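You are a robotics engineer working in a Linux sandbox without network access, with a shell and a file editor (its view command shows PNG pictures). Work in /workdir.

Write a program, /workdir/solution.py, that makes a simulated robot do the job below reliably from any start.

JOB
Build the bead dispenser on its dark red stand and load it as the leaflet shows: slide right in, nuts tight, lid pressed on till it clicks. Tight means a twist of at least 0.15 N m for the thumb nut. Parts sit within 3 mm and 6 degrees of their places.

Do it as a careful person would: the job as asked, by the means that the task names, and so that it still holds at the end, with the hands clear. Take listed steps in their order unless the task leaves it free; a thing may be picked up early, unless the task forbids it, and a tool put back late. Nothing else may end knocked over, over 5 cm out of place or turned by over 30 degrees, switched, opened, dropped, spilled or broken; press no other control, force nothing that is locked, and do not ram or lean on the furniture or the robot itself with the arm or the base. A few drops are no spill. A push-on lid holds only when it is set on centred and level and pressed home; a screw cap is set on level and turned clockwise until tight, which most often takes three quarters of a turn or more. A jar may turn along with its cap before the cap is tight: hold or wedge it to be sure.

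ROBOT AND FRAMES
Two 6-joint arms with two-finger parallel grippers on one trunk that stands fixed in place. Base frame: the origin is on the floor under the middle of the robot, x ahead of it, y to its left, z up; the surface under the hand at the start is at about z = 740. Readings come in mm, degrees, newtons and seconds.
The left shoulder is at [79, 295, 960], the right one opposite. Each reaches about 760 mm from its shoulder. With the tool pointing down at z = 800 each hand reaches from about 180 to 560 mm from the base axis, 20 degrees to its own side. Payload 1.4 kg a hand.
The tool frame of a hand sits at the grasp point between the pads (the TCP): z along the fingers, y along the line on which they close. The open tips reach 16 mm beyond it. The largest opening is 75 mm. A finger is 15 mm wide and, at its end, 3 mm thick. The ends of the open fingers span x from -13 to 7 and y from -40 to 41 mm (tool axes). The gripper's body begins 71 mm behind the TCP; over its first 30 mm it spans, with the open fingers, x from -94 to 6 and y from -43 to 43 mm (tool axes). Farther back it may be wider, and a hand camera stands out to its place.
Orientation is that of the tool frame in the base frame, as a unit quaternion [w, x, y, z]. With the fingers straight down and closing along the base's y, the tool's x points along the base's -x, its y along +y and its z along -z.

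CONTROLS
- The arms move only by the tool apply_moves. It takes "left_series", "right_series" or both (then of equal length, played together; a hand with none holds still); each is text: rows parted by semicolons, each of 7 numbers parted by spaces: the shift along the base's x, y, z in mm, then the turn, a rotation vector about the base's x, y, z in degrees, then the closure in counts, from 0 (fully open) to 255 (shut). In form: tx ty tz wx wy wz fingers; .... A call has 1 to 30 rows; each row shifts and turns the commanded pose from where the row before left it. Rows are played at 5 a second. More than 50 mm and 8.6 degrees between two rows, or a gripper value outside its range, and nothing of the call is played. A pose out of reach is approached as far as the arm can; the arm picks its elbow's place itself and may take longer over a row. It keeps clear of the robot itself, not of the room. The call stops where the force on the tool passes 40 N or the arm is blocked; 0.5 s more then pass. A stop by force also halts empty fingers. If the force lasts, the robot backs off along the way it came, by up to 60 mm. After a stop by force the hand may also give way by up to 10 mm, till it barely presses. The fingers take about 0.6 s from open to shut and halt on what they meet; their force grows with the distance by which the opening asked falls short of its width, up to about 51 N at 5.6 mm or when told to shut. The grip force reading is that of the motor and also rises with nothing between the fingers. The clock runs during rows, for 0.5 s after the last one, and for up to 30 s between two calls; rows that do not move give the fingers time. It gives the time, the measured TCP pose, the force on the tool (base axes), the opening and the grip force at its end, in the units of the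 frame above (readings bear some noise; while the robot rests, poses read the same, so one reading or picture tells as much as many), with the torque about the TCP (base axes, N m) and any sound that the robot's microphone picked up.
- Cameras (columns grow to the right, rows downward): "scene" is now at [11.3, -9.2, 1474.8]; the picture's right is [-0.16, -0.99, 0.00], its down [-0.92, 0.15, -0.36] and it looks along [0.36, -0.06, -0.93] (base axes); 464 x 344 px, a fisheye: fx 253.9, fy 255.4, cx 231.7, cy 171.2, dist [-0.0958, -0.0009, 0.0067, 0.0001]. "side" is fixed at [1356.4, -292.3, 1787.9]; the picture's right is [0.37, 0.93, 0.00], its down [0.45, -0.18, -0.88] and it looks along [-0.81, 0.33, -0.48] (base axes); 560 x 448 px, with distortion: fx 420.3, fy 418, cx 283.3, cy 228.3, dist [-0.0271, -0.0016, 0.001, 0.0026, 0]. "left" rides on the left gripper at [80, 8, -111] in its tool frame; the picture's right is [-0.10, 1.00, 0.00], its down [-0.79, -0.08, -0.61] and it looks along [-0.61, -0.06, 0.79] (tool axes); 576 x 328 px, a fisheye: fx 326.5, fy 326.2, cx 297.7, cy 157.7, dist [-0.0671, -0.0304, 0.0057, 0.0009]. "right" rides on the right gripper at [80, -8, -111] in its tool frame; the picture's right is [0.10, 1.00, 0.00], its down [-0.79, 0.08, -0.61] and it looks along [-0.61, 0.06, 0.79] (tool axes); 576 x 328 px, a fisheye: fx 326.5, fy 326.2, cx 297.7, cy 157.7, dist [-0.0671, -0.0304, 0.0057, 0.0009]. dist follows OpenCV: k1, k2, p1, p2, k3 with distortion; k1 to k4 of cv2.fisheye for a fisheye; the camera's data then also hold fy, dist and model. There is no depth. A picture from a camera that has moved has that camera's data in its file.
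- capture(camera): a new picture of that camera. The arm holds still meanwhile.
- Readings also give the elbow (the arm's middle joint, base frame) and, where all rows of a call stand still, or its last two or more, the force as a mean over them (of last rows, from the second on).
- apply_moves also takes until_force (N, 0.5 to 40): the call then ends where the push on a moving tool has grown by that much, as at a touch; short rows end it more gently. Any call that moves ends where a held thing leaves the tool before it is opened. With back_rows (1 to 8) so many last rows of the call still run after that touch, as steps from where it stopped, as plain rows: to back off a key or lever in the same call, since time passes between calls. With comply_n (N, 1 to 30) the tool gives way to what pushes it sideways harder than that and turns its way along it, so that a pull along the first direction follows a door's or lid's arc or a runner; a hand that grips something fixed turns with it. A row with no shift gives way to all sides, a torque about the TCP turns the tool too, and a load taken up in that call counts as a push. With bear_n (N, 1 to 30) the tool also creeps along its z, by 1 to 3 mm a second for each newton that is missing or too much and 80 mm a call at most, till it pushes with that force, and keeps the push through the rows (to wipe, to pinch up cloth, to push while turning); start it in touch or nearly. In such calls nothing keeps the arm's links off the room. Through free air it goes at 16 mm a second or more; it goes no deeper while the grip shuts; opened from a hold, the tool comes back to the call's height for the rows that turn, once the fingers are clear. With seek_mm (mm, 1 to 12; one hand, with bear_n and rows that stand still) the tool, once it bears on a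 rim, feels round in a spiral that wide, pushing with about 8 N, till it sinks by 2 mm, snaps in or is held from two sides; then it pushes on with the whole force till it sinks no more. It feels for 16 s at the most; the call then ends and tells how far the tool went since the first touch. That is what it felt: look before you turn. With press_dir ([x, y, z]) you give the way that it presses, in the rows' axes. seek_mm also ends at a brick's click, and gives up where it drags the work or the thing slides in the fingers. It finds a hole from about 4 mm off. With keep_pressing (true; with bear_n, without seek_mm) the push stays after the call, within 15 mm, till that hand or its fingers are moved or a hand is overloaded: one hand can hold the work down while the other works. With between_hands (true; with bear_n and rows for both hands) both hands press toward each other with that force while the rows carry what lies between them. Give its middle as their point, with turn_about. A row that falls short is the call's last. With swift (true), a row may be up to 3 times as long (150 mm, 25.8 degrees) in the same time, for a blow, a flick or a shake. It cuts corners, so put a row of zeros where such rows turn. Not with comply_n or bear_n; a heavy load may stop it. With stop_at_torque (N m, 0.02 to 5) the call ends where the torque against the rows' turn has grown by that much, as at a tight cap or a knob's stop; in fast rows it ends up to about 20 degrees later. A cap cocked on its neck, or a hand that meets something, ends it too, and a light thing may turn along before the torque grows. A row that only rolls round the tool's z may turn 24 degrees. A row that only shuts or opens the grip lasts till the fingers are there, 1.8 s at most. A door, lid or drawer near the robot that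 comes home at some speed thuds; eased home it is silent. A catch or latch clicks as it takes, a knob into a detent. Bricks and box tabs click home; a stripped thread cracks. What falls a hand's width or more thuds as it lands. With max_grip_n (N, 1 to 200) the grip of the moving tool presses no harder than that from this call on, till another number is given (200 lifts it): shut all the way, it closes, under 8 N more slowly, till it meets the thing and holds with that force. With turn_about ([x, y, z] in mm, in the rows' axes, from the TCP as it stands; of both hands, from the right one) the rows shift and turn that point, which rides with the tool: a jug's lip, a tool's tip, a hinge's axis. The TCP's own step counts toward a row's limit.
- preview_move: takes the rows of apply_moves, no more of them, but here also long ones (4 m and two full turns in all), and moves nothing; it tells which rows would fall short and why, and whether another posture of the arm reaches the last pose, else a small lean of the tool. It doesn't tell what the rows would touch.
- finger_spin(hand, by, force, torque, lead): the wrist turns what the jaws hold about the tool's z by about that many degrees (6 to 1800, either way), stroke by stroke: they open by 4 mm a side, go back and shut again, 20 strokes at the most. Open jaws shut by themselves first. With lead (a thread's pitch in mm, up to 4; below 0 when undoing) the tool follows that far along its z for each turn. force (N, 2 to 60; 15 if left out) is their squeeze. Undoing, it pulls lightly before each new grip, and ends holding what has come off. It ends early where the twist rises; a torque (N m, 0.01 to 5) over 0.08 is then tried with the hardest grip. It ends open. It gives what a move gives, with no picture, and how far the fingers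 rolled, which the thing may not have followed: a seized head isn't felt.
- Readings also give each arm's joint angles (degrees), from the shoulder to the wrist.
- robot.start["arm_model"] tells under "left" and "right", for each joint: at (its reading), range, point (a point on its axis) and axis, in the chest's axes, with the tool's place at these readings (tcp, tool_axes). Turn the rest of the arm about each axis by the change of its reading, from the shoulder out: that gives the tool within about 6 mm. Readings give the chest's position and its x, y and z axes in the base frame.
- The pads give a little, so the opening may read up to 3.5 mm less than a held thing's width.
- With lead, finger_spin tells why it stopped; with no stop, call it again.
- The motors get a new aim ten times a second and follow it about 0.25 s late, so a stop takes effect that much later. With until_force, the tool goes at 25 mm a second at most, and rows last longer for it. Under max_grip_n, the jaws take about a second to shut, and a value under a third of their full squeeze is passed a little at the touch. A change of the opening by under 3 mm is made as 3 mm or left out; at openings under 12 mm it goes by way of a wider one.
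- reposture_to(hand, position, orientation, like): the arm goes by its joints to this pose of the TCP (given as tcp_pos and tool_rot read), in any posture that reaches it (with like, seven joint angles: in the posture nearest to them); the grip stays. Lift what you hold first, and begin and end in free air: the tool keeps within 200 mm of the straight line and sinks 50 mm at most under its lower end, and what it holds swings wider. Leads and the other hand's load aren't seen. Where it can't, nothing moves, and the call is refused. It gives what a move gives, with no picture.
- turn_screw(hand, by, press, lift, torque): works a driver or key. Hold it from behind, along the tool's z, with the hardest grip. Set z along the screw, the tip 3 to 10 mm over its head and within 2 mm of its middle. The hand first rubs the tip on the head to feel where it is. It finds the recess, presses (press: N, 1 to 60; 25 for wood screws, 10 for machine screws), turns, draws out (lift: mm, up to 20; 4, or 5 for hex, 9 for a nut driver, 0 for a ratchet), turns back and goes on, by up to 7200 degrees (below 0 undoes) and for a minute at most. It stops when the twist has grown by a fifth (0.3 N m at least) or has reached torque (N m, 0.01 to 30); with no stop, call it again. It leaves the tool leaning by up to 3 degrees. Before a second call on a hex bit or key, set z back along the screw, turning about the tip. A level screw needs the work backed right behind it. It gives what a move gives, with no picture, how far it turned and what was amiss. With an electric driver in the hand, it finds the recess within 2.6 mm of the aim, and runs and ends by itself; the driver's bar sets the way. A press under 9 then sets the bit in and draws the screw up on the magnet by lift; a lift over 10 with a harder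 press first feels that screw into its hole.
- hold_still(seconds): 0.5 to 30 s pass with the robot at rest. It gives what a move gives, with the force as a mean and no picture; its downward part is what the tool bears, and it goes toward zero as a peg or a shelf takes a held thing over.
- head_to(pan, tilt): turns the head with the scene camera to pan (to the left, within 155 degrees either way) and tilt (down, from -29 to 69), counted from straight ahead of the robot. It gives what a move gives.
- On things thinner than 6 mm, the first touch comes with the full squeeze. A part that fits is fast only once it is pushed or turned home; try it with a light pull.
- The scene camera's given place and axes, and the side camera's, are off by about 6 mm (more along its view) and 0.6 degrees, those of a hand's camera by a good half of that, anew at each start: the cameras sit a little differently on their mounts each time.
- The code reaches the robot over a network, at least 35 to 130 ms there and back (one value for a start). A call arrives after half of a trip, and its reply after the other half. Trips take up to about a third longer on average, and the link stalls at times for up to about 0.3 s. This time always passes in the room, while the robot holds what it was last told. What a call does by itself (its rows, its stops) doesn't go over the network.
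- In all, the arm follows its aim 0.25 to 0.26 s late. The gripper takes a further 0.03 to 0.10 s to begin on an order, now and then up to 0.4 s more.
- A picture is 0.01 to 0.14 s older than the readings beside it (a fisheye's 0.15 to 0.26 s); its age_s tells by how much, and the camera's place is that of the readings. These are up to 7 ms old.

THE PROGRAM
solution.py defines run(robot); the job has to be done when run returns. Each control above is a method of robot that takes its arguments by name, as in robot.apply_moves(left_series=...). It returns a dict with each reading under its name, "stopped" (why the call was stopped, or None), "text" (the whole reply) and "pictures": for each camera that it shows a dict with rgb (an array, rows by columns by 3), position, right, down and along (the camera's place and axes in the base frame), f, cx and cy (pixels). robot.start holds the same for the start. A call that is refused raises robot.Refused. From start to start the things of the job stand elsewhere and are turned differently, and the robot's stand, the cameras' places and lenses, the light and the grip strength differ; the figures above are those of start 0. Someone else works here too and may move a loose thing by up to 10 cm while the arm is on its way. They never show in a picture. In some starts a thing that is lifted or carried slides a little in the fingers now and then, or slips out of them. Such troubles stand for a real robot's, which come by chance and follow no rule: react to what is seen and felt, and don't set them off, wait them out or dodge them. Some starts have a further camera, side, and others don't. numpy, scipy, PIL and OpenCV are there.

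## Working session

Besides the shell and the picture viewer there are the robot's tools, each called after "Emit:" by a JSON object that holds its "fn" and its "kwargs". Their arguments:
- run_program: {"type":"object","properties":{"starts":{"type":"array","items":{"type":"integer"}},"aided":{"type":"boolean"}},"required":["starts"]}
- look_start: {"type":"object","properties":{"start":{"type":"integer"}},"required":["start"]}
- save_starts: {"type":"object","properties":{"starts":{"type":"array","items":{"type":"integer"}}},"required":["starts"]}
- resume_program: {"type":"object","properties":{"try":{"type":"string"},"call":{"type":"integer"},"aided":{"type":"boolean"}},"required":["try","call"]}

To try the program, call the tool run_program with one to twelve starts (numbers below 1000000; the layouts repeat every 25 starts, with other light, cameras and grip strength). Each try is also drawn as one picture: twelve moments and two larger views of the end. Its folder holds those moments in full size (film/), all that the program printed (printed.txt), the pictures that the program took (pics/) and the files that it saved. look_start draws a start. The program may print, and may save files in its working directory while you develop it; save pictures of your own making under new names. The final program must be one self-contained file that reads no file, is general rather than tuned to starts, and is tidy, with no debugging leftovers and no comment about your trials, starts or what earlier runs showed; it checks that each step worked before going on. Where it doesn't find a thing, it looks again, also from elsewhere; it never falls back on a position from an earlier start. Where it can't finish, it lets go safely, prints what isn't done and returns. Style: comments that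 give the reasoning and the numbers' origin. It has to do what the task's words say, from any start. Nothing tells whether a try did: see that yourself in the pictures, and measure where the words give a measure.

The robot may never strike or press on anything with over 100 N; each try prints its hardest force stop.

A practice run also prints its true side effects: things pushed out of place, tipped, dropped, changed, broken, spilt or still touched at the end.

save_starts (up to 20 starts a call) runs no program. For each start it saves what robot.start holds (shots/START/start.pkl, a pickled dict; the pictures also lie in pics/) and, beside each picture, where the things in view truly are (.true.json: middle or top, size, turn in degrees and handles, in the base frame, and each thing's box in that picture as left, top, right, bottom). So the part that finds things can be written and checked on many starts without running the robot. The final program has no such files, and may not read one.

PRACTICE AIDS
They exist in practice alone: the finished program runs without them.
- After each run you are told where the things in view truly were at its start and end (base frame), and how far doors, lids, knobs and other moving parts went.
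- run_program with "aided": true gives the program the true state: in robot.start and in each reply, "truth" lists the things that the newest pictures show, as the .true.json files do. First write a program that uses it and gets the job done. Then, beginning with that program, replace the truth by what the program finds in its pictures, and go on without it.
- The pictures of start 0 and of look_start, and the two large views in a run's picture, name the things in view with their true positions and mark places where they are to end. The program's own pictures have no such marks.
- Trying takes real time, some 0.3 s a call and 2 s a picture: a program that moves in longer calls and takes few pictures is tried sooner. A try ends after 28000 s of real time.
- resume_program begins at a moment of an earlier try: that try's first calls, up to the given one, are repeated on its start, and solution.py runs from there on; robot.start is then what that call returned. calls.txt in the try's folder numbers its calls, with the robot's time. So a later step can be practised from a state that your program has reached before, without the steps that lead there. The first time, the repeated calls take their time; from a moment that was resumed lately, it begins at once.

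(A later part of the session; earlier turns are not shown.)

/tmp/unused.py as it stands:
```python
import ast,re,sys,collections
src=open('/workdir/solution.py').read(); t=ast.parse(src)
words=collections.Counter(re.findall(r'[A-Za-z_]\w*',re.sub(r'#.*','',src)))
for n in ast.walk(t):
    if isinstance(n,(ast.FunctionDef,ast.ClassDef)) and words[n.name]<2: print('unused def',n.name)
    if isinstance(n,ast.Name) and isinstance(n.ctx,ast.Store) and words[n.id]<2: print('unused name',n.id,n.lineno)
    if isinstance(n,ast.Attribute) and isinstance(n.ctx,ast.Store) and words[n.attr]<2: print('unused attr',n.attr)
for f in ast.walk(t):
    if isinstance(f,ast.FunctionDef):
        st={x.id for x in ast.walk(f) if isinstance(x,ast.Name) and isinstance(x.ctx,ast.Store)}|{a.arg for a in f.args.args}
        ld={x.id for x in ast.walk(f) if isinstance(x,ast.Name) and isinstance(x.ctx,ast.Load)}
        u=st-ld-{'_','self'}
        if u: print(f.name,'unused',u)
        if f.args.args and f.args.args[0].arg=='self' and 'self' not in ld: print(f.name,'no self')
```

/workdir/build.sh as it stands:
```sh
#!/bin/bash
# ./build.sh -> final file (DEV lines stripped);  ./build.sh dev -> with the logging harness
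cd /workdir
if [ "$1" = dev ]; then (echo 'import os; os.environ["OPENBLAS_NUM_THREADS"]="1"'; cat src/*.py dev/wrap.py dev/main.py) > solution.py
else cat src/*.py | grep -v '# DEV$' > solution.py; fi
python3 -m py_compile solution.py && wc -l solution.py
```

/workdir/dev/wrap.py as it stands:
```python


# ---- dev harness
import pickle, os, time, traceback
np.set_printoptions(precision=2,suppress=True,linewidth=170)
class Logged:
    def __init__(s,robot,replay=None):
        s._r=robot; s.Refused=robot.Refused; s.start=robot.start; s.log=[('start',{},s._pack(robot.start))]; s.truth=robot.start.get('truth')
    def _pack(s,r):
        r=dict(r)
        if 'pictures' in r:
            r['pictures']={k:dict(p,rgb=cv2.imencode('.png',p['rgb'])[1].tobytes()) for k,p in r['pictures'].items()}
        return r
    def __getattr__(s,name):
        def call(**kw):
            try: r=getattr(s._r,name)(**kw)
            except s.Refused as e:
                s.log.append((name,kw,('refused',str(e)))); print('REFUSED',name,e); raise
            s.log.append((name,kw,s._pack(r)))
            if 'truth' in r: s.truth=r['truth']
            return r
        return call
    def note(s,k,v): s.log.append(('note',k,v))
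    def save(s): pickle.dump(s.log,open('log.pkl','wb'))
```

```bash
cd /workdir; sed -n 1,60p src/a_geom.py; cat src/i_job.py
```

```text
"""Builds the bead dispenser on its stand and loads it, in the leaflet's order.

Steps: slide, cover, two thumb nuts, catch cup, tube, three beads, lid.

The arms' readings are off by millimetres and degrees, while the fits have
about half a millimetre of play. So the stand, which is screwed to the table,
serves as a calibration target: every part is found, gripped and lined up by
fitting its outline in the hand cameras' pictures. The stand often lies beyond
the reach of a hand that points straight down, so grips lean; a part is set
down with the lean that it was picked up with and so stays level.

Units are mm and degrees. Poses are 4x4 matrices, in the base frame unless
said otherwise. The sizes of the stand, the parts and the hand were measured
by fitting their outlines in pictures from several sides.
"""
import collections
import functools
import itertools
import time

import cv2
import numpy as np
from scipy.optimize import least_squares
from scipy.spatial import ConvexHull
from scipy.spatial.transform import Rotation

TABLE = 740.0
UP = np.array([0.0, 0.0, 1.0])


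# ------------------------------------------------------------------ geometry

def rot(vector):
    flat = Rotation.from_rotvec(np.radians(vector).reshape(-1, 3)).as_matrix()
    return flat.reshape(np.shape(vector) + (3,))


def rotvec(R):
    return np.degrees(Rotation.from_matrix(R).as_rotvec())


def pose(p=(0, 0, 0), R=np.eye(3)):
    p, R = np.asarray(p, float), np.asarray(R, float)
    T = np.zeros(np.broadcast_shapes(p.shape[:-1], R.shape[:-2]) + (4, 4))
    T[..., :3, :3], T[..., :3, 3], T[..., 3, 3] = R, p, 1
    return T


def upright(p, yaw=0.0):
    return pose(p, rot(np.multiply.outer(yaw, UP)))


def inv(T):
    return np.linalg.inv(T)


def apply(T, points):
    return np.asarray(points, float) @ np.swapaxes(T[..., :3, :3], -1, -2) + (
        T[..., None, :3, 3] if T.ndim > 2 else T[:3, 3])



# -------------------------------------------------------------------- the job

class Guesses:
    """Where a hole may truly be, counted from where the pictures put it.

    They are off by about 2 mm along the line of sight and by 0.7 mm across it;
    one time in four, when little of the stand shows, by 2.5 mm to any side.
    """

    def __init__(self, arm, place):
        normal, sight = np.random.default_rng(0).normal, place[:3, 3] - (arm.hand @ arm.mount)[:3, 3]
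        self.spots = normal(0, 0.7, (2000, 3)) + np.outer(normal(0, 2, 2000), sight / norm(sight))
        self.spots[::4, :2] += normal(0, 2.5, (500, 2))
        self.odds, self.heights, self.best = np.ones(2000), [], np.zeros(3)

    @property
    def level(self):
        """The height of the rim."""
        return max(self.heights, default=0.0)

    def missed(self, at, on_top=False):
        """A part sent to the best guess has come to rest at `at`, so the hole is over a
        millimetre from both. If it rests flat `on_top`, its height also tells the error
        along the line of sight."""
        for spot, kept in ((at, 0.25), (self.best, 0.6)):
            self.odds *= np.maximum(kept, ramp(norm(self.spots[:, :2] - spot[:2]), 0.4, 1.5))
        self.heights += [at[2]] * bool(on_top)
        odds = self.odds
        if self.heights:
            odds = odds * (0.05 + np.exp(-0.5 * ((self.spots[:, 2] - self.level) / 0.5) ** 2))
        near = np.exp(-0.5 * (norm(self.spots[:400, None, :2] - self.spots[:, :2]) / 0.8) ** 2)
        self.best = self.spots[(near @ odds).argmax()] * [1, 1, 0]


class Job(Handler):

    def prepare(self):
        """Finds the stand, calibrates both arms on it and finds the parts."""
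        for arm in self.arms.values():
            self.park(arm)
        best = Fit(None)
        for pan, tilt in ((0, 55), (-30, 55), (30, 55), (0, 42), (-50, 45), (50, 45)):
            self.robot.head_to(pan=pan, tilt=tilt)
            time.sleep(0.3)
            picture = self.robot.capture(camera="scene")["pictures"]["scene"]
            best = max(best, self.find_stand(View(picture, camera_pose(picture))), key=lambda fit: fit.score)
            print("stand", best.score, None if best.T is None else (best.T[:3, 3], yaw_of(best.T)))  # DEV
            if best.score > 0.6:
                break
        if best.score < 0.3:
            raise Stuck("can't find the stand")
        self.stand = upright([*best.T[:2, 3], TABLE], yaw_of(best.T))
        for arm in self.arms.values():
            if not any(self.calibrate(arm) for _ in range(2)):
                raise Stuck(f"the {arm.side} camera can't make out the stand")
            print(arm.side, "mount", difference(arm.mount, arm.nominal), "off", arm.errors)  # DEV
        self.search()

    def feel_around(self, arm, T, rocking):
        """Takes the held part twice round T, out to 2.5 mm; a long one also rocks by a degree."""
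        spiral = zip(np.linspace(1, 2.5, 14), np.arange(1, 15) * np.pi / 3.5)
        offsets = [[r * np.cos(t), r * np.sin(t), 0, 0, 0, rocking * np.sin(1.5 * t)] for r, t in spiral]
        arm.go(*[nudged(T, x) @ inv(arm.grasp) for x in offsets], T @ inv(arm.grasp))

    def place_at(self, arm, rim, long):
        """Where a picture shows the held part, counted from `rim`; of a `long` one the higher end counts."""
        self.check_grasp(arm, self.look(arm))
        at = difference(arm.held.T, rim)[:3]
        if long:
            at[2] = apply(arm.held.T, arm.held.balls()[:, :3] * [1, 1, 0])[:, 2].max() - rim[2, 3]
        return at

    def gauge(self, arm, rim, guesses):
        """Sets the held nut on top of its stud, 4 mm off the middle, to see how high that is.

        A picture may be 3 mm wrong about a nut's height, and it sinks by only 5.
        """
        guesses.best = 4 * arm.hand[:3, 1]
        self.line_up(arm, shifted(rim, guesses.best + 5 * UP))
        self.lower(arm, shifted(rim, guesses.best - 8 * UP))
        at = self.place_at(arm, rim, False)
        print("  GAUGE", at, self.true_error(arm.held))  # DEV
        guesses.missed(at, 2.5 < norm(at[:2]) < 6.5 and abs(at[2]) < 4.5)
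        self.lift_off(arm, guesses.level - at[2])

    def lift_off(self, arm, sunk):
        """Takes the held part, which is `sunk` mm below a rim, straight up to 6 mm above it."""
        arm.bias[:] = 0
        self.carry(arm, shifted(arm.held.T, (6 + sunk) * UP))

    def insert(self, arm, goal, entry, depth, lever=0.0):
        """Gets the held part, which hovers there, past the rim `entry` mm above its place.

        It is lined up and sent `depth` mm farther. The arm gives, so if it lands
        on the rim it just stays there. It is then circled a little, and if that
        doesn't help, lifted and tried again where the hole now most likely is.
        """
        rim, nut = shifted(goal, entry * UP), arm.held.kind == "nut"
        guesses = Guesses(arm, rim)
        if nut:
            self.gauge(arm, rim, guesses)
        for _ in range(10):
            aim = shifted(rim, guesses.best)
            self.line_up(arm, shifted(aim, (guesses.level + 5) * UP), lever)
            low = self.lower(arm, shifted(aim, (guesses.level - depth) * UP))
            for circled in (False, True):
                if circled:
                    self.feel_around(arm, low, rocking=lever > 0)
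                    self.lower(arm, shifted(aim, (guesses.level - depth) * UP))
                at = self.place_at(arm, rim, lever > 0)
                print("  PECK", difference(aim, rim)[:2], circled, "at", at, arm.reply[arm.side + "_force"], self.true_error(arm.held))  # DEV
                # In the hole a part is now at least 4 mm lower than on the rim. A deep
                # hole allows for a surer test: the part has to follow on to 13 mm.
                near, needed = norm(at[:2]) < 4, 7 if entry > 13 else 2.7
                if near and entry > 13 and at[2] < -1.2:
                    self.lower(arm, shifted(aim, -13 * UP))
                    at = self.place_at(arm, rim, lever > 0)
                    print("  DEEP", at, self.true_error(arm.held))  # DEV
                if near and at[2] < guesses.level - needed:
                    return
                guesses.missed(at, near and nut)
            self.lift_off(arm, guesses.level - at[2])
        raise Lost(self.put_back(arm), "it didn't go in, and needs a new grip")

    def confirm(self, arm, part, place, within=2.5):
        """Whether a part shows in its place, from where the hand is or from other sides.

        A seated part shows up to 2 mm off and one that is perched on a rim 3 mm
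        or more, so all clear views count, and not just the best.
        """
        doubt, others, errors = [2, 2, 1, 2, 2, 0.01 if part.kind in ROUND else 2], self.others(part), []
        for turn in (None, 35, -35, 0, 70, -70):
            if turn is not None and not self.look_at(arm, place[:3, 3], turn):
                continue
            fit = self.look(arm).fit(part.shape, place, doubt, others, 5.5)
            error = difference(fit.T, place)
            print("  left", part.kind, round(fit.score, 2), fit.count, error, self.true_error(Part(part.kind, fit.T)))  # DEV
            if fit.score > 0.35 and fit.count >= 25 and not arm.view.hidden(part.shape, place, others):
                errors.append(max(norm(error[:3]) / within, norm(error[3:]) / 4.5))
                if np.mean(errors) < 1:
                    return True
        return False

    def leave(self, arm, place):
        """Lets go. Gives the part if it stays in its place, else notes where it is."""
        part = arm.held
        self.let_go(arm)
        if self.confirm(arm, part, place):
            part.T, part.done = place, True
            return part
        doubt = [6, 6, 6, 8, 8, 0.01 if part.kind in ROUND else 6]
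        fit = arm.view.fit_around(part.shape, place, doubt, (-8, 0, 8), self.others(part), 8)
        if fit.score < 0.5:
            raise Lost(part, "it didn't stay in its place")
        part.T = fit.T
        self.inspect(part)
        return None

    def merge(self, part):
        """From now on a fitted part counts toward the stand's outline."""
        self.stand_shape = self.stand_shape.joined(part.shape, apply(inv(self.stand), part.T[:3, 3]))
        part.shape = None

    def fit_slide(self):
        # Its far end is hard to see, so it is lowered in 10 mm short of the channel's
        # end and then pushed 6 mm past it; the arm gives by that much.
        arm, goal = self.fetch("slide", [self.on_stand(SLIDE_HOME + 10, 0, CHANNEL_FLOOR)])
        self.bring(arm, shifted(goal, 27 * UP))
        self.insert(arm, goal, BLOCK_TOP - CHANNEL_FLOOR, 7, lever=60)
        self.carry(arm, goal)
        for x in (-6, -2.5):
            self.carry(arm, self.on_stand(SLIDE_HOME + x, 0, CHANNEL_FLOOR))
        part = self.leave(arm, self.on_stand(SLIDE_HOME, 0, CHANNEL_FLOOR))
        if part:
            self.merge(part)
        return part

    def fit_cover(self):
        arm, goal = self.fetch("cover", [self.on_stand(0, 0, BLOCK_TOP, yaw) for yaw in (0, 180)])
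        self.bring(arm, shifted(goal, 21 * UP))
        self.insert(arm, goal, STUD_TOP - BLOCK_TOP, 7, lever=53)
        self.carry(arm, shifted(goal, -2 * UP))
        part = self.leave(arm, goal)
        if part:
            self.merge(part)
        return part

    def fit_nut(self, stud):
        """Sets a nut on a stud, where it sinks freely by 5 mm, and screws it down."""
        place = self.on_stand(*stud, COVER_TOP)
        arm, goal = self.fetch("nut", [place])
        self.bring(arm, shifted(goal, 15 * UP))
        self.insert(arm, goal, STUD_TOP - COVER_TOP, 8)
        self.carry(arm, shifted(goal, (NUT_STARTED - 2) * UP))
        nut = self.leave(arm, shifted(place, NUT_STARTED * UP))
        if nut:
            nut.T = place
            if not any(self.tighten(nut) for _ in range(3)):
                raise Stuck("a nut doesn't get tight")
            self.merge(nut)
        return nut

    def stroke_range(self, nut):
        """The arm and lean that can swing farthest about a nut, and the ends of that swing."""
        best = (-np.inf,)
        for arm in self.arms.values():
            cost = grip_costs(arm, "nut", nut.T, self.obstacles(nut), spare=5)
            for lean in LEANS[LEANS >= 0]:
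                free = np.tile(cost[:, LEANS == lean].ravel() - lean / 10 < 4, 2)
                for i, yaw in enumerate(YAWS):
                    n = np.argmin(np.r_[free[i:i + 25], False])
                    if n > 4 and n - lean / 8 > best[0]:
                        best = n - lean / 8, arm, lean, yaw, YAWS[i] + 5 * (n - 1)
        if len(best) == 1:
            raise Stuck("no hand can turn the nut")
        return best[1:]

    def tighten(self, nut):
        """Turns a nut clockwise, stroke by stroke, until it resists with over 0.2 N m.

        The hand leans, so it swings about the stud instead of rolling its wrist.
        A free nut reads only the joints' friction, about 0.07 N m. On a seated
        one the pads slip over the knurl, and the twist swings between next to
        nothing and 0.4 to 0.7 N m. So near the end of the thread, which takes 6
        turns, it is read every 6 degrees, and three high readings mean tight.
        """
        arm, lean, low, high = self.stroke_range(nut)
        print("TIGHTEN", arm.side, lean, low, high)  # DEV

        def at(yaw, above):
            return shifted(grip_pose("nut", nut.T, yaw, lean), above * UP)

        def twist_felt():
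            return arm.reply[arm.side + "_ft_torque"][2]

        yaw, turns, free, hard, wary = (low + high) / 2, 0.0, [0.1], 0, True
        arm.closure = closure_for(32)
        self.sight(arm, at(yaw, 35))
        self.follow(arm, at(yaw, 30))
        self.look(arm)
        arm.go(at(yaw, 3))
        self.look(arm)
        while hard < 3 and turns < 10:
            arm.go(*[at(a, 2) for a in np.linspace(yaw, high, 5)], step=36)
            arm.resync(0.4)
            arm.jaws(0, max_grip_n=200)
            if arm.opening < 15:
                break
            hard, limit = 0, np.median(free) + 0.21
            if wary or turns > 5.7:
                for yaw in np.arange(high - 6, low - 1, -6):
                    arm.go(at(yaw, 1), step=15)
                    hard += twist_felt() > limit
                    print("     tq", yaw, twist_felt(), arm.opening)  # DEV
                    if hard == 3 or arm.opening < 15:
                        break
                wary = hard > 0
            else:
                stopped = arm.go(*[at(a, 1) for a in np.linspace(high, low, 5)], step=28, stop_at_torque=0.3)
                yaw = low + wrap(yaw_of(arm.hand @ inv(at(low, 0))))
                wary = bool(stopped) or twist_felt() > limit - 0.08
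                free += [twist_felt()] * (not wary)
            turns += max(high - yaw, 20) / 360
            print("  turn", round(high - yaw), round(turns, 1), hard, arm.opening, arm.reply[arm.side + "_ft_torque"], arm.reply[arm.side + "_force"], (arm.reply["stopped"] or "")[:60])  # DEV
            arm.jaws(32)
        arm.jaws(32)
        arm.go(at(yaw, HOVER))
        # Should it resist early, a picture has to show that it is down on the cover.
        return hard == 3 and (turns > 5.5 or self.confirm(arm, nut, nut.T))

    def fit_cup(self):
        place = self.on_stand(*RING, BOARD_TOP)
        arm, goal = self.fetch("cup", [place])
        # The fingertips have to stay above the ring.
        hand = inv(arm.grasp)
        if hand[2, 3] - tip_depth(180 - tilt_of(hand)) < RING_TOP - BOARD_TOP - 0.5:
            raise Lost(self.put_back(arm), "it rode up in the fingers, and needs a new grip")
        # On its way down it passes within a millimetre of the chute's lip, 26 mm up.
        outward = -0.8 * self.stand[:3, 1]
        self.bring(arm, shifted(goal, 30 * UP))
        self.line_up(arm, shifted(goal, 30 * UP + outward))
        self.carry(arm, shifted(goal, 12 * UP + outward))
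        self.insert(arm, goal, RING_TOP - BOARD_TOP, 8)
        return self.leave(arm, goal)

    def fit_tube(self):
        arm, goal = self.fetch("tube", [self.on_stand(0, 0, COVER_TOP)])
        self.bring(arm, shifted(goal, 20 * UP))
        self.insert(arm, goal, SOCKET_TOP - COVER_TOP, 7)
        self.lower(arm, shifted(goal, -3 * UP))
        return self.leave(arm, goal)

    @property
    def tube(self):
        return next(part for part in self.parts if part.kind == "tube")

    def over_tube(self, arm, goal):
        """Brings the held part above `goal`, and gives that pose set right by the
        tube's mouth: the tube has a degree or two of play in its socket."""
        self.bring(arm, shifted(goal, 10 * UP))
        tube, mouth = self.tube, [0, 0, TUBE_TOP - COVER_TOP]
        fit = arm.view.fit(tube.shape, tube.T, [0.8, 0.8, 0.7, 0.8, 0.8, 0.01], self.others(tube), 5.5)
        print("  mouth", round(fit.score, 2), fit.count, apply(fit.T, mouth) - apply(tube.T, mouth))  # DEV
        return shifted(goal, apply(fit.T, mouth) - apply(tube.T, mouth)) if fit.score > 0.3 else goal

    def load_bead(self):
        arm, goal = self.fetch("bead", [self.on_stand(0, 0, TUBE_TOP + 2)])
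        # Opening fingers would catch the tube's rim, so their tips stay 6 mm above it.
        hand = goal @ inv(arm.grasp)
        tips = hand[2, 3] - tip_depth(180 - tilt_of(hand)) - TABLE - TUBE_TOP
        goal = self.over_tube(arm, shifted(goal, max(0, 6 - tips) * UP))
        bead = arm.held
        try:
            self.line_up(arm, goal)
            self.let_go(arm)
        except Lost:
            # The mouth is 5 mm wider than a bead all round, so one that slips here falls in.
            if norm(bead.T[:2, 3] - goal[:2, 3]) > 5:
                raise
        bead.T, bead.done, bead.shape = self.on_stand(0, 0, CHANNEL_FLOOR), True, None
        if not self.confirm(arm, self.tube, self.tube.T, 4):
            raise Stuck("the tube is no longer in its socket")
        return bead

    def count_beads(self):
        """Checks that the tube holds all three beads, and loads any that went astray."""
        if self.third_bead_shows():
            return True
        counted = next(part for part in self.parts if part.kind == "bead" and part.done)
        self.parts.remove(counted)
        try:
            self.search([self.stand[:3, 3]], strict=True)
        except Stuck:
            print("The top bead doesn't show in the tube, but none lies about either.")
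            self.parts.append(counted)
            return True
        self.attempt(self.load_bead)
        return False

    def third_bead_shows(self):
        """Whether the pile of beads reaches above the socket, which takes all three.

        From 15 degrees above, the purple cover isn't in the background. The milky
        wall pales the bead, so its colour is compared with that higher up.
        """
        top = apply(self.stand, [0, 0, CHANNEL_FLOOR + 5 * BEAD + 3])
        for turn, arm in itertools.product((0, 35, -35), self.nearest_first(top)):
            if self.look_at(arm, top, turn, ((240, 15), (300, 15), (380, 15))):
                view = self.look(arm)
                bead, empty = (view.at(view.looks[PURPLE], top + circle(3, z, n=8)[:, :3]).mean()
                               for z in (0, 30))
                print("  PILE", arm.side, turn, round(bead, 2), round(empty, 2))  # DEV
                if bead > empty + 0.3:
                    return True
        return False

    def fit_lid(self):
        """Presses the lid on until it clicks, which takes about 13 N."""
        arm, goal = self.fetch("lid", [self.on_stand(0, 0, LID_HOME)])
        goal = self.over_tube(arm, goal)
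        # The push drives a leaning hand outward, at 45 degrees by over a millimetre.
        guesses, drift = Guesses(arm, goal), 1.7 * arm.hand[:3, 2] * [1, 1, 0]
        for _ in range(10):
            aim = shifted(goal, guesses.best - drift)
            self.line_up(arm, shifted(aim, 11 * UP))
            self.lower(arm, shifted(aim, -2 * UP))
            # On the tube's rim it stays 5.8 mm up; over it, it sinks to the catch.
            at = difference(arm.hand @ arm.grasp, goal)[:3]
            print("  PECK", difference(aim, goal)[:2], "at", at, self.true_error(arm.held))  # DEV
            if at[2] < 4.5 and "snap" not in arm.reply["text"]:
                self.lower(arm, shifted(aim, -36 * UP), 32)
            if "snap" in arm.reply["text"]:
                lid = arm.held
                self.let_go(arm)
                if not self.confirm(arm, lid, goal, 4):
                    raise Stuck("the lid clicked, but doesn't show on the tube")
                return lid
            guesses.missed(at)
            arm.bias[:] = 0
        raise Lost(self.put_back(arm), "it didn't click, and needs a new grip")

    def attempt(self, step):
        """Repeats a step until it has worked; a lost part is searched for first."""
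        for _ in range(6):
            try:
                if step():
                    return
            except Lost as trouble:
                print("Looking again for the", trouble)
                self.look_again(trouble.part)
        raise Stuck("it went wrong six times")

    def withdraw(self):
        """Sets down what a hand still holds, and parks both hands."""
        moves = [functools.partial(self.put_back, arm) for arm in self.arms.values() if arm.held]
        for move in moves + [functools.partial(self.park, arm) for arm in self.arms.values()]:
            try:
                move()
            except (Lost, Stuck, self.robot.Refused) as trouble:
                print(f"Trouble while withdrawing ({trouble}).")


def run(robot):
    job = Job(robot)
    steps = [("slide", job.fit_slide), ("cover", job.fit_cover)]
    steps += [(f"nut {n}", functools.partial(job.fit_nut, stud)) for n, stud in enumerate(STUDS, 1)]
    steps += [("catch cup", job.fit_cup), ("tube", job.fit_tube)]
    steps += [(f"bead {n}", job.load_bead) for n in (1, 2, 3)]
    steps += [("count of the beads", job.count_beads), ("lid", job.fit_lid)]
    try:
        job.prepare()
        while steps:
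            print("STEP", steps[0][0], job.arms["left"].reply["clock"])  # DEV
            job.attempt(steps[0][1])
            steps.pop(0)
        print("Done: the dispenser is built and loaded.")
    except (Stuck, robot.Refused, np.linalg.LinAlgError) as trouble:
        print(f"Stopped ({trouble}). Not done:", ", ".join(name for name, _ in steps))
    job.withdraw()
```

```bash
cd /workdir; cat src/g_find.py
```

```text
# ------------------------------------------------------------------ searching

# What each kind shows from above, in the order of search, large before small:
# how many there are, the height of the top, its half length, half width and
# corner radius, and its colour. The wooden rest matters as the beads' support.
TOPS = {"cover": (1, 6, 54, 36, 4, PURPLE), "slide": (1, 19, 67, 17, 0, WOOD),
        "rest": (1, 11, 75, 25, 0, WOOD), "lid": (1, 10, 0, 0, 21, PURPLE),
        "cup": (1, 16, 0, 0, 22, GREEN), "bead": (3, 12, 0, 0, 10.5, PURPLE),
        "nut": (2, 12, 0, 0, 11, BRASS), "tube": (1, 78, 0, 0, 19, WHITE)}
# Only the tube and the nuts topple when they fall. Per kind: what it then shows from above,
# how far from its foot its middle is, and the turns and tilts (from its radii) to be tried.
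TOPPLED = {"tube": ((1, 20, 38, 12, 3, WHITE), 41, [(0, 85), (180, 85)]),
           "nut": (TOPS["nut"], 7, [(0, 180), *itertools.product(range(0, 360, 30), (52, 90))])}


def toppled(kind, middle, turn, tilt):
    return upright(middle, turn) @ pose(R=rot([0, tilt, 0])) @ pose(-TOPPLED[kind][1] * UP)


def correlate(image, kernel):
    return cv2.filter2D(np.float32(image), -1, np.float32(kernel), borderType=cv2.BORDER_CONSTANT)


def hints(view, stand, top, others, within=999):
    """The places and yaws, `within` mm of the stand, at which a view looks most like `top`.

    The picture is mapped onto the level of that top, where it has its true
    outline, and is matched by the direction of its edges and by colour.
    """
    _, level, a, b, corner, colour = top
    pitch = 4 if a else 2
    grid = apply(stand, area_grid(pitch) + level * UP)
    local = apply(inv(view.T), grid)
    uv = view.lens.project(local)
    free = ~np.isin(view.expected(others), (HAND, RED, colour))
    free = sample(cv2.erode(np.float32(free), np.ones((2, 2))), uv / 4)
    free *= view.lens.shows(local) & (norm(local) < 600)

    def mapped(image):
        return sample(cv2.GaussianBlur(image, (0, 0), 0.3 * pitch), uv)

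    # Squaring the gradient as a complex number drops its sign and keeps its direction.
    image = mapped(view.mixed)
    slope = (cv2.Sobel(image, -1, 1, 0) + 1j * cv2.Sobel(image, -1, 0, 1)) / 8
    slope = (slope * slope).sum(-1) / (0.7 * image[..., 0] + 0.15) ** 2
    slope *= ramp(np.abs(slope) ** 0.5, 0.01, 0.06) * free / (np.abs(slope) + 1e-9)
    # Brass and clear plastic mirror anything, but aren't purple, green or red.
    plain = colour in (BRASS, WHITE)
    look = -mapped(view.looks[[PURPLE, GREEN, RED]].sum(0)) if plain else mapped(view.looks[colour]) * free
    steps = pitch * np.arange(-int((a + corner + 14) / pitch), int((a + corner + 14) / pitch) + 1)
    patch = np.stack([*np.meshgrid(steps, steps), 0 * np.outer(steps, steps)], -1)
    yaws, merits = np.arange(0, 180 if a else 1, 10), []
    for yaw in yaws:
        out = gaps(patch, [(0, 0, yaw, a, b, corner, 999)], table=False)
        rim, inside, band = np.exp(-0.5 * (out / pitch) ** 2), out < 0, (out > 2) & (out < 10)
        rim = rim / rim.sum() * np.exp(2j * np.arctan2(*np.gradient(out)))
        merits.append(correlate(slope.real, rim.real) + correlate(slope.imag, rim.imag)
                      + correlate(look, inside / inside.sum() - (0 if plain else 0.7) * band / band.sum()))
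    best, found = np.max(merits, 0) * (norm(grid - stand[:3, 3]) < within), []
    while len(found) < 5 and best.max() > (0.4 if plain else 0.65):
        i, j = np.unravel_index(best.argmax(), best.shape)
        found.append((grid[i, j], yaw_of(stand) + yaws[np.argmax([m[i, j] for m in merits])]))
        best[norm(grid - grid[i, j]) < b + corner + 4] = 0
    return found


def likeness(view, kind, fit, others):
    """How like the part a fitted outline is, from 0 to 1, and the share of it in sight."""
    inside, outside, share = view.colour_match(SHAPES[kind], fit.T, TOPS[kind][5], others)
    if kind == "nut" and tilt_of(fit.T) < 30:
        # Brass shows anything from black to white, but the bore is darker than the face.
        bore_and_face = np.vstack([NUT_TOP * UP, circle(7, NUT_TOP, n=12)[:, :3]])
        dark = view.at(view.looks[DARK], apply(fit.T, bore_and_face))
        return fit.score * ramp(dark[0] - np.median(dark[1:]), 0, 0.4), share
    if kind == "tube":
        # The clear body leaves only faint edges; the collar has next to no colour.
        vivid = view.at(view.vivid, apply(fit.T, circle(17, 80)[:, :3])).mean()
        return min(1.0, 1.25 * fit.score) * ramp(vivid, 0.4, 0.2), share
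    # Glare pales the large flat tops of the cover and the wooden parts.
    full = 0.8 if kind == "cup" else 0.5 if kind in ROUND else 0.3
    return fit.score * ramp(inside - 0.5 * outside, 0, full), share


class Finder(Cell):

    def lookouts(self, arm, cells):
        """Hand poses to search from, and how well each shows each cell, from 0 to 1."""
        out, swing, height, turn, lean = np.array(list(itertools.product(
            (220, 300, 380, 460), range(-75, 61, 15), (150, 210), (-70, -35, 0, 35, 70), (-20, 0))), float).T
        swing *= SIDE[arm.side]
        points = shoulder(arm.side) * [1, 1, 0] + np.c_[
            out * np.cos(np.radians(swing)), out * np.sin(np.radians(swing)), TABLE + height]
        hands = hand_at(points, swing + turn, lean)
        hands = hands[(arm.slack(hands) > 6) & (points[:, 0] > 230)
                      & (clearance(hands, hand_balls(arm.side, 0), self.obstacles()) > 45)]
        cameras, lens = hands @ arm.mount, arm.lens
        # The shut fingers, widened by half a small part, hide the same pixels from everywhere.
        rays = lens.coarse_rays()
        free = first_hits(rays.reshape(-1, 3), hand_solids(0) @ arm.mount)[0] < 0
        free = cv2.erode(np.float32(free.reshape(rays.shape[:2]) & lens.shows(rays)), np.ones((9, 9)))
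        local, back = apply(inv(cameras), cells), cameras[:, None, :3, 3] - cells
        worth = sample(free, lens.project(local) / 4)
        worth *= ramp(norm(back), 540, 330) * ramp(back[..., 2] / norm(back), 0.45, 0.75)
        for z in (25, 50, 75):
            worth *= gaps(cells + back * z / back[..., 2:], [self.block()]) > 5
        return hands, worth

    def resting(self, view, point, yaw):
        """The pose of a part whose top shows at `point`: on the rest, the board or the table."""
        ray = (point - view.T[:3, 3]) / (point[2] - view.T[2, 3])
        for support in [p.prisms()[0] for p in self.parts if p.kind == "rest"] + [self.board()]:
            p = point + ray * (support[6] - TABLE)
            if gaps(p * [1, 1, 0], [support], table=False) < 0:
                return upright([p[0], p[1], support[6]], yaw)
        return upright([point[0], point[1], TABLE], yaw)

    def upright_poses(self, view, kind):
        """The poses that a view hints at for a part that stands on the table."""
        return [self.resting(view, point, yaw + turn)
                for point, yaw in hints(view, self.stand, TOPS[kind], self.others())
                for turn in ((0, 180) if kind == "slide" else (0,))]

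    def fallen_poses(self, view, kind):
        """The poses that a view hints at for a part that has fallen on the stand, or on its side."""
        deck = shifted(self.stand, (BLOCK_TOP if kind in ("slide", "cover") else COVER_TOP) * UP)
        poses = [upright([*point[:2], deck[2, 3]], yaw + turn)
                 for point, yaw in hints(view, deck, TOPS[kind], [], 90)
                 for turn in ((0, 180) if kind == "slide" else (0,))]
        if kind in TOPPLED:
            top, _, ways = TOPPLED[kind]
            poses += [toppled(kind, point - 2 * UP, yaw + turn, tilt)
                      for point, yaw in hints(view, self.stand, top, self.others()) for turn, tilt in ways]
        return poses

    def rate(self, views, kind, T, fallen):
        """How like a part at T the views look, from 0 to 1, and its pose in the best of them."""
        others, total, weights, best = self.others(), 0.0, 0.3, (0.0, T)
        doubt = [5, 5, 4, 6, 6, 8] if fallen else [4, 4, 1, 0.2, 0.2, 0.01 if kind in ROUND else 5]
        for view in views:
            top = apply(inv(view.T) @ T, TOPS[kind][1] * UP)
            if norm(top) < 600 and view.lens.shows(top, -20):
                shifts = (-4, 0, 4) if kind == "nut" and not fallen else (0,)
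                fit = view.fit_around(SHAPES[kind], T, doubt, shifts, others, 5.5)
                like, share = likeness(view, kind, fit, others)
                weight = ramp(share, 0.3, 0.9) * ramp(norm(top), 620, 350) * (fit.count >= 15)
                total, weights = total + like * weight, weights + weight
                best = max(best, (like * weight, fit.T), key=lambda b: b[0])
        return total / weights, best[1]

    def candidates(self, views, kind, memory, fallen):
        """Rated poses of a kind; `memory` keeps what each view alone makes of its hints."""
        for view in views:
            if (view, kind, fallen) not in memory:
                poses = self.fallen_poses(view, kind) if fallen else self.upright_poses(view, kind)
                memory[view, kind, fallen] = [self.rate([view], kind, T, fallen) for T in poses]
        found, rated = [], [p for view in views for p in memory[view, kind, fallen]]
        for rating, T in sorted(rated, key=lambda p: -p[0]):
            if rating > 0.12 and len(found) < 6 and self.is_new(kind, T, [other for _, other in found]):
                found.append(self.rate(views, kind, T, fallen))
        return found

    def is_new(self, kind, T, poses=()):
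        """Whether T is apart from `poses` and from the known parts; no two fit within 14 mm."""
        taken = [*poses, *(p.T for p in self.parts if p.kind == kind)]
        return all(norm(T[:3, 3] - other[:3, 3]) > 14 for other in taken)

    def missing(self, kind):
        return TOPS[kind][0] - sum(p.kind == kind for p in self.parts)

    def identify(self, views, least, memory, lost):
        """Adds the missing parts that are rated over `least`; gives the places of likely others."""
        unsure = []
        for kind in filter(self.missing, TOPS):
            found = self.candidates(views, kind, memory, False)
            if lost and kind != "rest":
                # A toppled nut or tube rolls in circles, so it stays near where it fell.
                found += [(rating * ramp(norm(T[:2, 3] - lost[0][:2]), 400, 200), T)
                          for rating, T in self.candidates(views, kind, memory, True)]
            print("  cand", kind, [(round(r, 2), T[:3, 3].round(), round(tilt_of(T))) for r, T in sorted(found, key=lambda p: -p[0])[:3]])  # DEV
            # A nut that stands also rates up to 0.55 as one that lies, but not the other way round.
            found.sort(key=lambda p: 0.2 * (tilt_of(p[1]) > 30) - p[0])
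            for rating, T in found[:self.missing(kind)]:
                if rating > least and self.is_new(kind, T):
                    self.parts.append(Part(kind, levelled(kind, T)))
                else:
                    unsure.append(T[:3, 3])
        return unsure

    def map_clutter(self, views):
        """Marks where the table is bare, and where only strong colour has shown 14 mm above it."""
        points = apply(self.stand, area_grid(8).reshape(-1, 3) + 14 * UP)
        for view in views:
            free = cv2.erode(np.float32(view.expected(self.others()) == NOTHING), np.ones((4, 4)))
            local = apply(inv(view.T), points)
            seen = (view.at(free, points, 4) > 0.5) & view.lens.shows(local) & (norm(local) < 500)
            seen &= self.bare <= 0
            self.bare[seen] = np.where(view.at(view.vivid, points)[seen] > 0.42, -1, 1)

    def search(self, lost=(), strict=False):
        """Looks until all missing parts are found; first around the places of those `lost`.

        Each view is taken from where most of what is still unseen shows, so
        that a part hidden by the stand or by glare is seen from another side.
        """
        cells = apply(self.stand, area_grid(20).reshape(-1, 3))
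        cells = cells[np.minimum(radius("left", cells), radius("right", cells)) < 720]

        def around(places, width):
            return sum(np.exp(-(norm(cells[:, :2] - p[:2]) / width) ** 2) for p in places)

        weights = ramp(norm(cells - self.stand[:3, 3]), 800, 300) * (0.03 if lost else 1) + around(lost, 110)
        spots = [(arm, *self.lookouts(arm, cells)) for arm in self.arms.values()]
        views, memory = [], {}
        for count in range(1, 25):
            arm, hands, worth = max(spots, key=lambda s: (s[2] @ weights).max())
            k = (worth @ weights).argmax()
            weights *= 1 - 0.8 * worth[k]
            worth[k] = 0
            arm.closure = 255
            self.travel(arm, hands[k])
            views.append(self.look(arm, learn=True))
            if count >= (2 if lost else 8) and count % 2 == 0:
                # Parts rate 0.5 to 0.9 and look-alikes under 0.35. With many views less
                # has to do, unless it is in doubt whether a part is missing at all.
                least = 0.45 if strict or count < 14 else 0.33 if count < 20 else 0.25
                unsure = self.identify(views, least, memory, lost)
                weights += 10 * weights.mean() * around(unsure, 30)
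                if not any(map(self.missing, TOPS)):
                    break
        self.map_clutter(views)
        absent = [kind for kind in TOPS if kind != "rest" and self.missing(kind)]
        if absent:
            raise Stuck("can't find: " + ", ".join(absent))

    def look_again(self, part):
        """Searches for a part, starting from where it was last."""
        self.parts.remove(part)
        self.search([part.T[:3, 3]])
        self.inspect([p for p in self.parts if p.kind == part.kind][-1])

    def inspect(self, part):
        """Finds out which way up a nut is that may have fallen.

        From afar or from one side it looks much the same in all of them, so every
        way is fitted in three close views, at first widely and then narrowly.
        """
        if part.kind != "nut":
            return
        _, half, ways = TOPPLED["nut"]
        middle, views, others = apply(part.T, half * UP), [], self.others(part)
        close = (200, 40), (200, 60), (240, 70), (320, 45), (400, 35)
        for arm, turn in itertools.product(self.nearest_first(middle), (0, 45, -45)):
            arm.closure = 0
            if len(views) < 3 and self.look_at(arm, middle, turn, close):
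                views.append(self.look(arm))
        for shifts in ((-7, 0, 7), (-2, 2)) if views else ():
            guesses = [toppled("nut", middle, turn, tilt) for turn, tilt in [(0, 0)] + ways]
            options = [[view.fit_around(part.shape, T, [3, 3, 2, 1, 1, 8], shifts, others) for view in views]
                       for T in guesses]
            fits = max(options, key=lambda option: sum(fit.score for fit in option))
            weights = [fit.score ** 2 + 1e-6 for fit in fits]
            middle = np.average([apply(fit.T, half * UP) for fit in fits], 0, weights)
            part.T = levelled("nut", pose(middle, fits[np.argmax(weights)].T[:3, :3]) @ pose(-half * UP))
            print("  INSPECT", middle, round(tilt_of(part.T)), [round(fit.score, 2) for fit in fits])  # DEV
```

```bash
cd /workdir; ./build.sh; awk 'length>110' solution.py; python3 /tmp/unused.py; cp solution.py tmp/solution_045_final.py; ./build.sh dev
```

```text
2307 solution.py
unused def run
balls no self
measure_mount no self
carry no self
let_go no self
feel_around no self
2396 solution.py
```

Emit:
{"fn": "run_program", "kwargs": {"starts": [99,34,124,146,147,148], "aided": true}}

```text
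start 99: the program ran to its end; ended at 1262 s after 841 calls; force stops 0; side effects: none; picture: runs/045_start99/film.png
truly, at the start (base frame, mm): dispenser slide middle [285.0, 190.0, 759.0], turned 77.0 degrees; dispenser cover middle [360.0, 414.0, 750.0], turned 151.0 degrees; dispenser tube middle [466.0, -64.0, 781.0], turned 10.0 degrees; catch cup middle [650.0, 232.0, 749.0], turned 76.0 degrees; gumball bead middle [590.0, 42.0, 762.0], turned 134.0 degrees; gumball bead middle [569.0, -29.0, 750.0], turned 56.0 degrees; thumb nut middle [409.0, 296.0, 747.0], turned -132.0 degrees; thumb nut middle [550.0, 291.0, 747.0], turned -171.0 degrees; dispenser lid middle [735.0, -90.0, 746.0], turned 53.0 degrees; finished sample tray middle [540.0, 526.0, 782.0], turned 135.0 degrees; bead rest middle [606.0, 23.0, 747.0], turned -46.0 degrees
truly, at the end (base frame, mm): dispenser slide middle [526.0, 188.0, 819.0], turned -45.0 degrees; dispenser cover middle [513.0, 201.0, 832.0], turned 135.0 degrees; dispenser tube middle [514.0, 201.0, 868.0], turned 15.0 degrees; catch cup middle [483.0, 123.0, 753.0], turned 150.0 degrees; gumball bead middle [515.0, 201.0, 830.0], turned -12.0 degrees; gumball bead middle [513.0, 201.0, 850.0], turned -123.0 degrees; thumb nut middle [564.0, 190.0, 834.0], turned -41.0 degrees; thumb nut middle [461.0, 214.0, 834.0], turned -111.0 degrees; dispenser lid middle [514.0, 201.0, 910.0], turned 51.0 degrees; finished sample tray middle [540.0, 526.0, 782.0], turned 135.0 degrees

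start 34: the program ran to its end; ended at 1197 s after 821 calls; force stops 0; side effects: none; picture: runs/045_start34/film.png
truly, at the start (base frame, mm): dispenser slide middle [623.0, -14.0, 759.0], turned -27.0 degrees; dispenser cover middle [741.0, -208.0, 750.0], turned 107.0 degrees; dispenser tube middle [395.0, -518.0, 781.0], turned 140.0 degrees; catch cup middle [238.0, -474.0, 749.0], turned -43.0 degrees; gumball bead middle [345.0, -313.0, 750.0], turned -81.0 degrees; gumball bead middle [371.0, -387.0, 762.0], turned 147.0 degrees; gumball bead middle [355.0, -431.0, 764.0], turned -133.0 degrees; thumb nut middle [440.0, -93.0, 747.0], turned 97.0 degrees; thumb nut middle [579.0, -206.0, 747.0], turned -157.0 degrees; dispenser lid middle [490.0, -439.0, 746.0], turned 141.0 degrees; bead rest middle [388.0, -394.0, 747.0], turned -133.0 degrees; capsule cup middle [286.0, -605.0, 754.0], turned -135.0 degrees; capsule cup middle [203.0, -624.0, 754.0], turned -135.0 degrees; capsule cup middle [258.0, -682.0, 754.0], turned -135.0 degrees; dispenser leaflet middle [632.0, -580.0, 873.0], turned -137.0 degrees
truly, at the end (base frame, mm): dispenser slide middle [543.0, -313.0, 819.0], turned -135.0 degrees; dispenser cover middle [556.0, -301.0, 832.0], turned 45.0 degrees; dispenser tube middle [556.0, -301.0, 868.0], turned 150.0 degrees; catch cup middle [477.0, -271.0, 753.0], turned 29.0 degrees; gumball bead middle [556.0, -302.0, 810.0], turned -81.0 degrees; gumball bead middle [556.0, -302.0, 850.0], turned -94.0 degrees; gumball bead middle [556.0, -300.0, 830.0], turned 5.0 degrees; thumb nut middle [543.0, -352.0, 834.0], turned 54.0 degrees; thumb nut middle [567.0, -249.0, 834.0], turned -54.0 degrees; dispenser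 lid middle [556.0, -301.0, 910.0], turned 88.0 degrees; capsule cup middle [203.0, -624.0, 754.0], turned -135.0 degrees; capsule cup middle [286.0, -605.0, 754.0], turned -135.0 degrees; capsule cup middle [258.0, -682.0, 754.0], turned -135.0 degrees; puffy flower charm middle [184.0, -728.0, 746.0], turned -105.0 degrees; bead rest middle [389.0, -395.0, 747.0], turned -132.0 degrees; puffy heart charm middle [145.0, -781.0, 746.0], turned -130.0 degrees

start 124: the program ran to its end; ended at 1940 s after 923 calls; force stops 0; side effects: none; picture: runs/045_start124/film.png
truly, at the start (base frame, mm): dispenser slide middle [286.0, 190.0, 759.0], turned 77.0 degrees; dispenser cover middle [360.0, 413.0, 750.0], turned 151.0 degrees; dispenser tube middle [466.0, -64.0, 781.0], turned 10.0 degrees; catch cup middle [650.0, 232.0, 749.0], turned 76.0 degrees; gumball bead middle [590.0, 42.0, 762.0], turned 134.0 degrees; gumball bead middle [569.0, -29.0, 750.0], turned 56.0 degrees; gumball bead middle [704.0, -53.0, 750.0], turned -42.0 degrees; thumb nut middle [409.0, 296.0, 747.0], turned -132.0 degrees; thumb nut middle [550.0, 291.0, 747.0], turned -171.0 degrees; dispenser lid middle [735.0, -90.0, 746.0], turned 53.0 degrees
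truly, at the end (base frame, mm): dispenser slide middle [525.0, 189.0, 819.0], turned -45.0 degrees; dispenser cover middle [513.0, 201.0, 832.0], turned 135.0 degrees; dispenser tube middle [514.0, 201.0, 868.0], turned 9.0 degrees; catch cup middle [484.0, 124.0, 753.0], turned 150.0 degrees; gumball bead middle [515.0, 200.0, 829.0], turned -62.0 degrees; gumball bead middle [511.0, 203.0, 810.0], turned -50.0 degrees; gumball bead middle [513.0, 202.0, 849.0], turned -76.0 degrees; thumb nut middle [564.0, 190.0, 834.0], turned -53.0 degrees; thumb nut middle [461.0, 214.0, 834.0], turned -100.0 degrees; dispenser lid middle [735.0, -90.0, 746.0], turned 53.0 degrees; finished sample tray middle [540.0, 526.0, 782.0], turned 135.0 degrees

start 146: the program ran to its end; ended at 1214 s after 777 calls; force stops 0; side effects: none; picture: runs/045_start146/film.png
truly, at the start (base frame, mm): dispenser slide middle [397.0, 239.0, 759.0], turned -21.0 degrees; dispenser cover middle [572.0, 236.0, 750.0], turned 86.0 degrees; dispenser tube middle [571.0, -157.0, 781.0], turned -174.0 degrees; catch cup middle [343.0, -326.0, 749.0], turned -39.0 degrees; gumball bead middle [338.0, -47.0, 750.0], turned 20.0 degrees; gumball bead middle [490.0, -145.0, 750.0], turned -69.0 degrees; gumball bead middle [355.0, -209.0, 750.0], turned 18.0 degrees; thumb nut middle [349.0, 113.0, 747.0], turned -76.0 degrees; thumb nut middle [432.0, 155.0, 747.0], turned -149.0 degrees; dispenser lid middle [513.0, -124.0, 746.0], turned -104.0 degrees; capsule cup middle [485.0, -448.0, 754.0], turned -90.0 degrees; capsule cup middle [530.0, -375.0, 754.0], turned -90.0 degrees; puffy flower charm middle [544.0, -535.0, 746.0], turned -60.0 degrees; capsule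 cup middle [565.0, -450.0, 754.0], turned -90.0 degrees; bead rest middle [420.0, -186.0, 747.0], turned -86.0 degrees; puffy heart charm middle [555.0, -600.0, 746.0], turned -85.0 degrees
truly, at the end (base frame, mm): dispenser slide middle [505.0, 13.0, 819.0], turned -90.0 degrees; dispenser cover middle [504.0, 29.0, 832.0], turned -90.0 degrees; dispenser tube middle [505.0, 29.0, 868.0], turned -175.0 degrees; catch cup middle [429.0, -4.0, 753.0], turned -8.0 degrees; gumball bead middle [505.0, 30.0, 849.0], turned 10.0 degrees; thumb nut middle [533.0, -15.0, 834.0], turned -107.0 degrees; thumb nut middle [477.0, 75.0, 834.0], turned -177.0 degrees; dispenser lid middle [505.0, 29.0, 910.0], turned -102.0 degrees; capsule cup middle [485.0, -448.0, 754.0], turned -90.0 degrees; puffy flower charm middle [544.0, -535.0, 746.0], turned -60.0 degrees

start 147: the program ran to its end; ended at 1163 s after 696 calls; force stops 0; side effects: none; picture: runs/045_start147/film.png
truly, at the start (base frame, mm): dispenser slide middle [340.0, 229.0, 759.0], turned -106.0 degrees; dispenser cover middle [499.0, 239.0, 750.0], turned 99.0 degrees; dispenser tube middle [577.0, -145.0, 781.0], turned -38.0 degrees; catch cup middle [332.0, 3.0, 749.0], turned 62.0 degrees; gumball bead middle [411.0, -36.0, 754.0], turned -88.0 degrees; gumball bead middle [448.0, -142.0, 762.0], turned 46.0 degrees; gumball bead middle [366.0, -239.0, 750.0], turned 138.0 degrees; thumb nut middle [341.0, 105.0, 747.0], turned 50.0 degrees; thumb nut middle [513.0, 134.0, 747.0], turned 84.0 degrees; dispenser lid middle [537.0, -228.0, 746.0], turned -159.0 degrees; capsule cup middle [485.0, -448.0, 754.0], turned -90.0 degrees; capsule cup middle [530.0,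 -375.0, 754.0], turned -90.0 degrees; puffy flower charm middle [544.0, -535.0, 746.0], turned -60.0 degrees; bead rest middle [425.0, -155.0, 747.0], turned -90.0 degrees; capsule cup middle [565.0, -450.0, 754.0], turned -90.0 degrees; puffy heart charm middle [555.0, -600.0, 746.0], turned -85.0 degrees
truly, at the end (base frame, mm): dispenser slide middle [505.0, 12.0, 819.0], turned -90.0 degrees; dispenser cover middle [504.0, 30.0, 832.0], turned 90.0 degrees; dispenser tube middle [504.0, 30.0, 868.0], turned -37.0 degrees; catch cup middle [429.0, -4.0, 753.0], turned -128.0 degrees; gumball bead middle [504.0, 31.0, 850.0], turned -150.0 degrees; thumb nut middle [533.0, -15.0, 834.0], turned 29.0 degrees; thumb nut middle [477.0, 75.0, 834.0], turned 92.0 degrees; dispenser lid middle [504.0, 30.0, 910.0], turned -159.0 degrees; capsule cup middle [485.0, -448.0, 754.0], turned -90.0 degrees; puffy flower charm middle [544.0, -535.0, 746.0], turned -60.0 degrees; capsule cup middle [530.0, -375.0, 754.0], turned -90.0 degrees

start 148: the program ran to its end; ended at 1122 s after 695 calls; force stops 0; side effects: none; picture: runs/045_start148/film.png
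truly, at the start (base frame, mm): dispenser slide middle [322.0, 257.0, 759.0], turned -11.0 degrees; dispenser cover middle [531.0, 347.0, 750.0], turned -171.0 degrees; dispenser tube middle [521.0, -47.0, 781.0], turned 180.0 degrees; catch cup middle [522.0, -231.0, 749.0], turned 0.0 degrees; gumball bead middle [358.0, 17.0, 750.0], turned 127.0 degrees; gumball bead middle [343.0, -99.0, 750.0], turned 121.0 degrees; gumball bead middle [467.0, -144.0, 750.0], turned -89.0 degrees; thumb nut middle [336.0, 100.0, 747.0], turned -65.0 degrees; thumb nut middle [430.0, 208.0, 747.0], turned -96.0 degrees; dispenser lid middle [548.0, -142.0, 746.0], turned -73.0 degrees; bead rest middle [425.0, -105.0, 747.0], turned -90.0 degrees; capsule cup middle [530.0, -325.0, 754.0], turned -90.0 degrees
truly, at the end (base frame, mm): dispenser slide middle [505.0, 62.0, 819.0], turned -90.0 degrees; dispenser cover middle [505.0, 79.0, 832.0], turned 91.0 degrees; dispenser tube middle [506.0, 79.0, 868.0], turned 179.0 degrees; catch cup middle [430.0, 47.0, 753.0], turned 30.0 degrees; gumball bead middle [507.0, 79.0, 850.0], turned -37.0 degrees; thumb nut middle [533.0, 35.0, 834.0], turned -69.0 degrees; thumb nut middle [477.0, 125.0, 834.0], turned -161.0 degrees; dispenser lid middle [506.0, 79.0, 910.0], turned -66.0 degrees; capsule cup middle [485.0, -398.0, 754.0], turned -90.0 degrees; puffy flower charm middle [544.0, -485.0, 746.0], turned -60.0 degrees
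```

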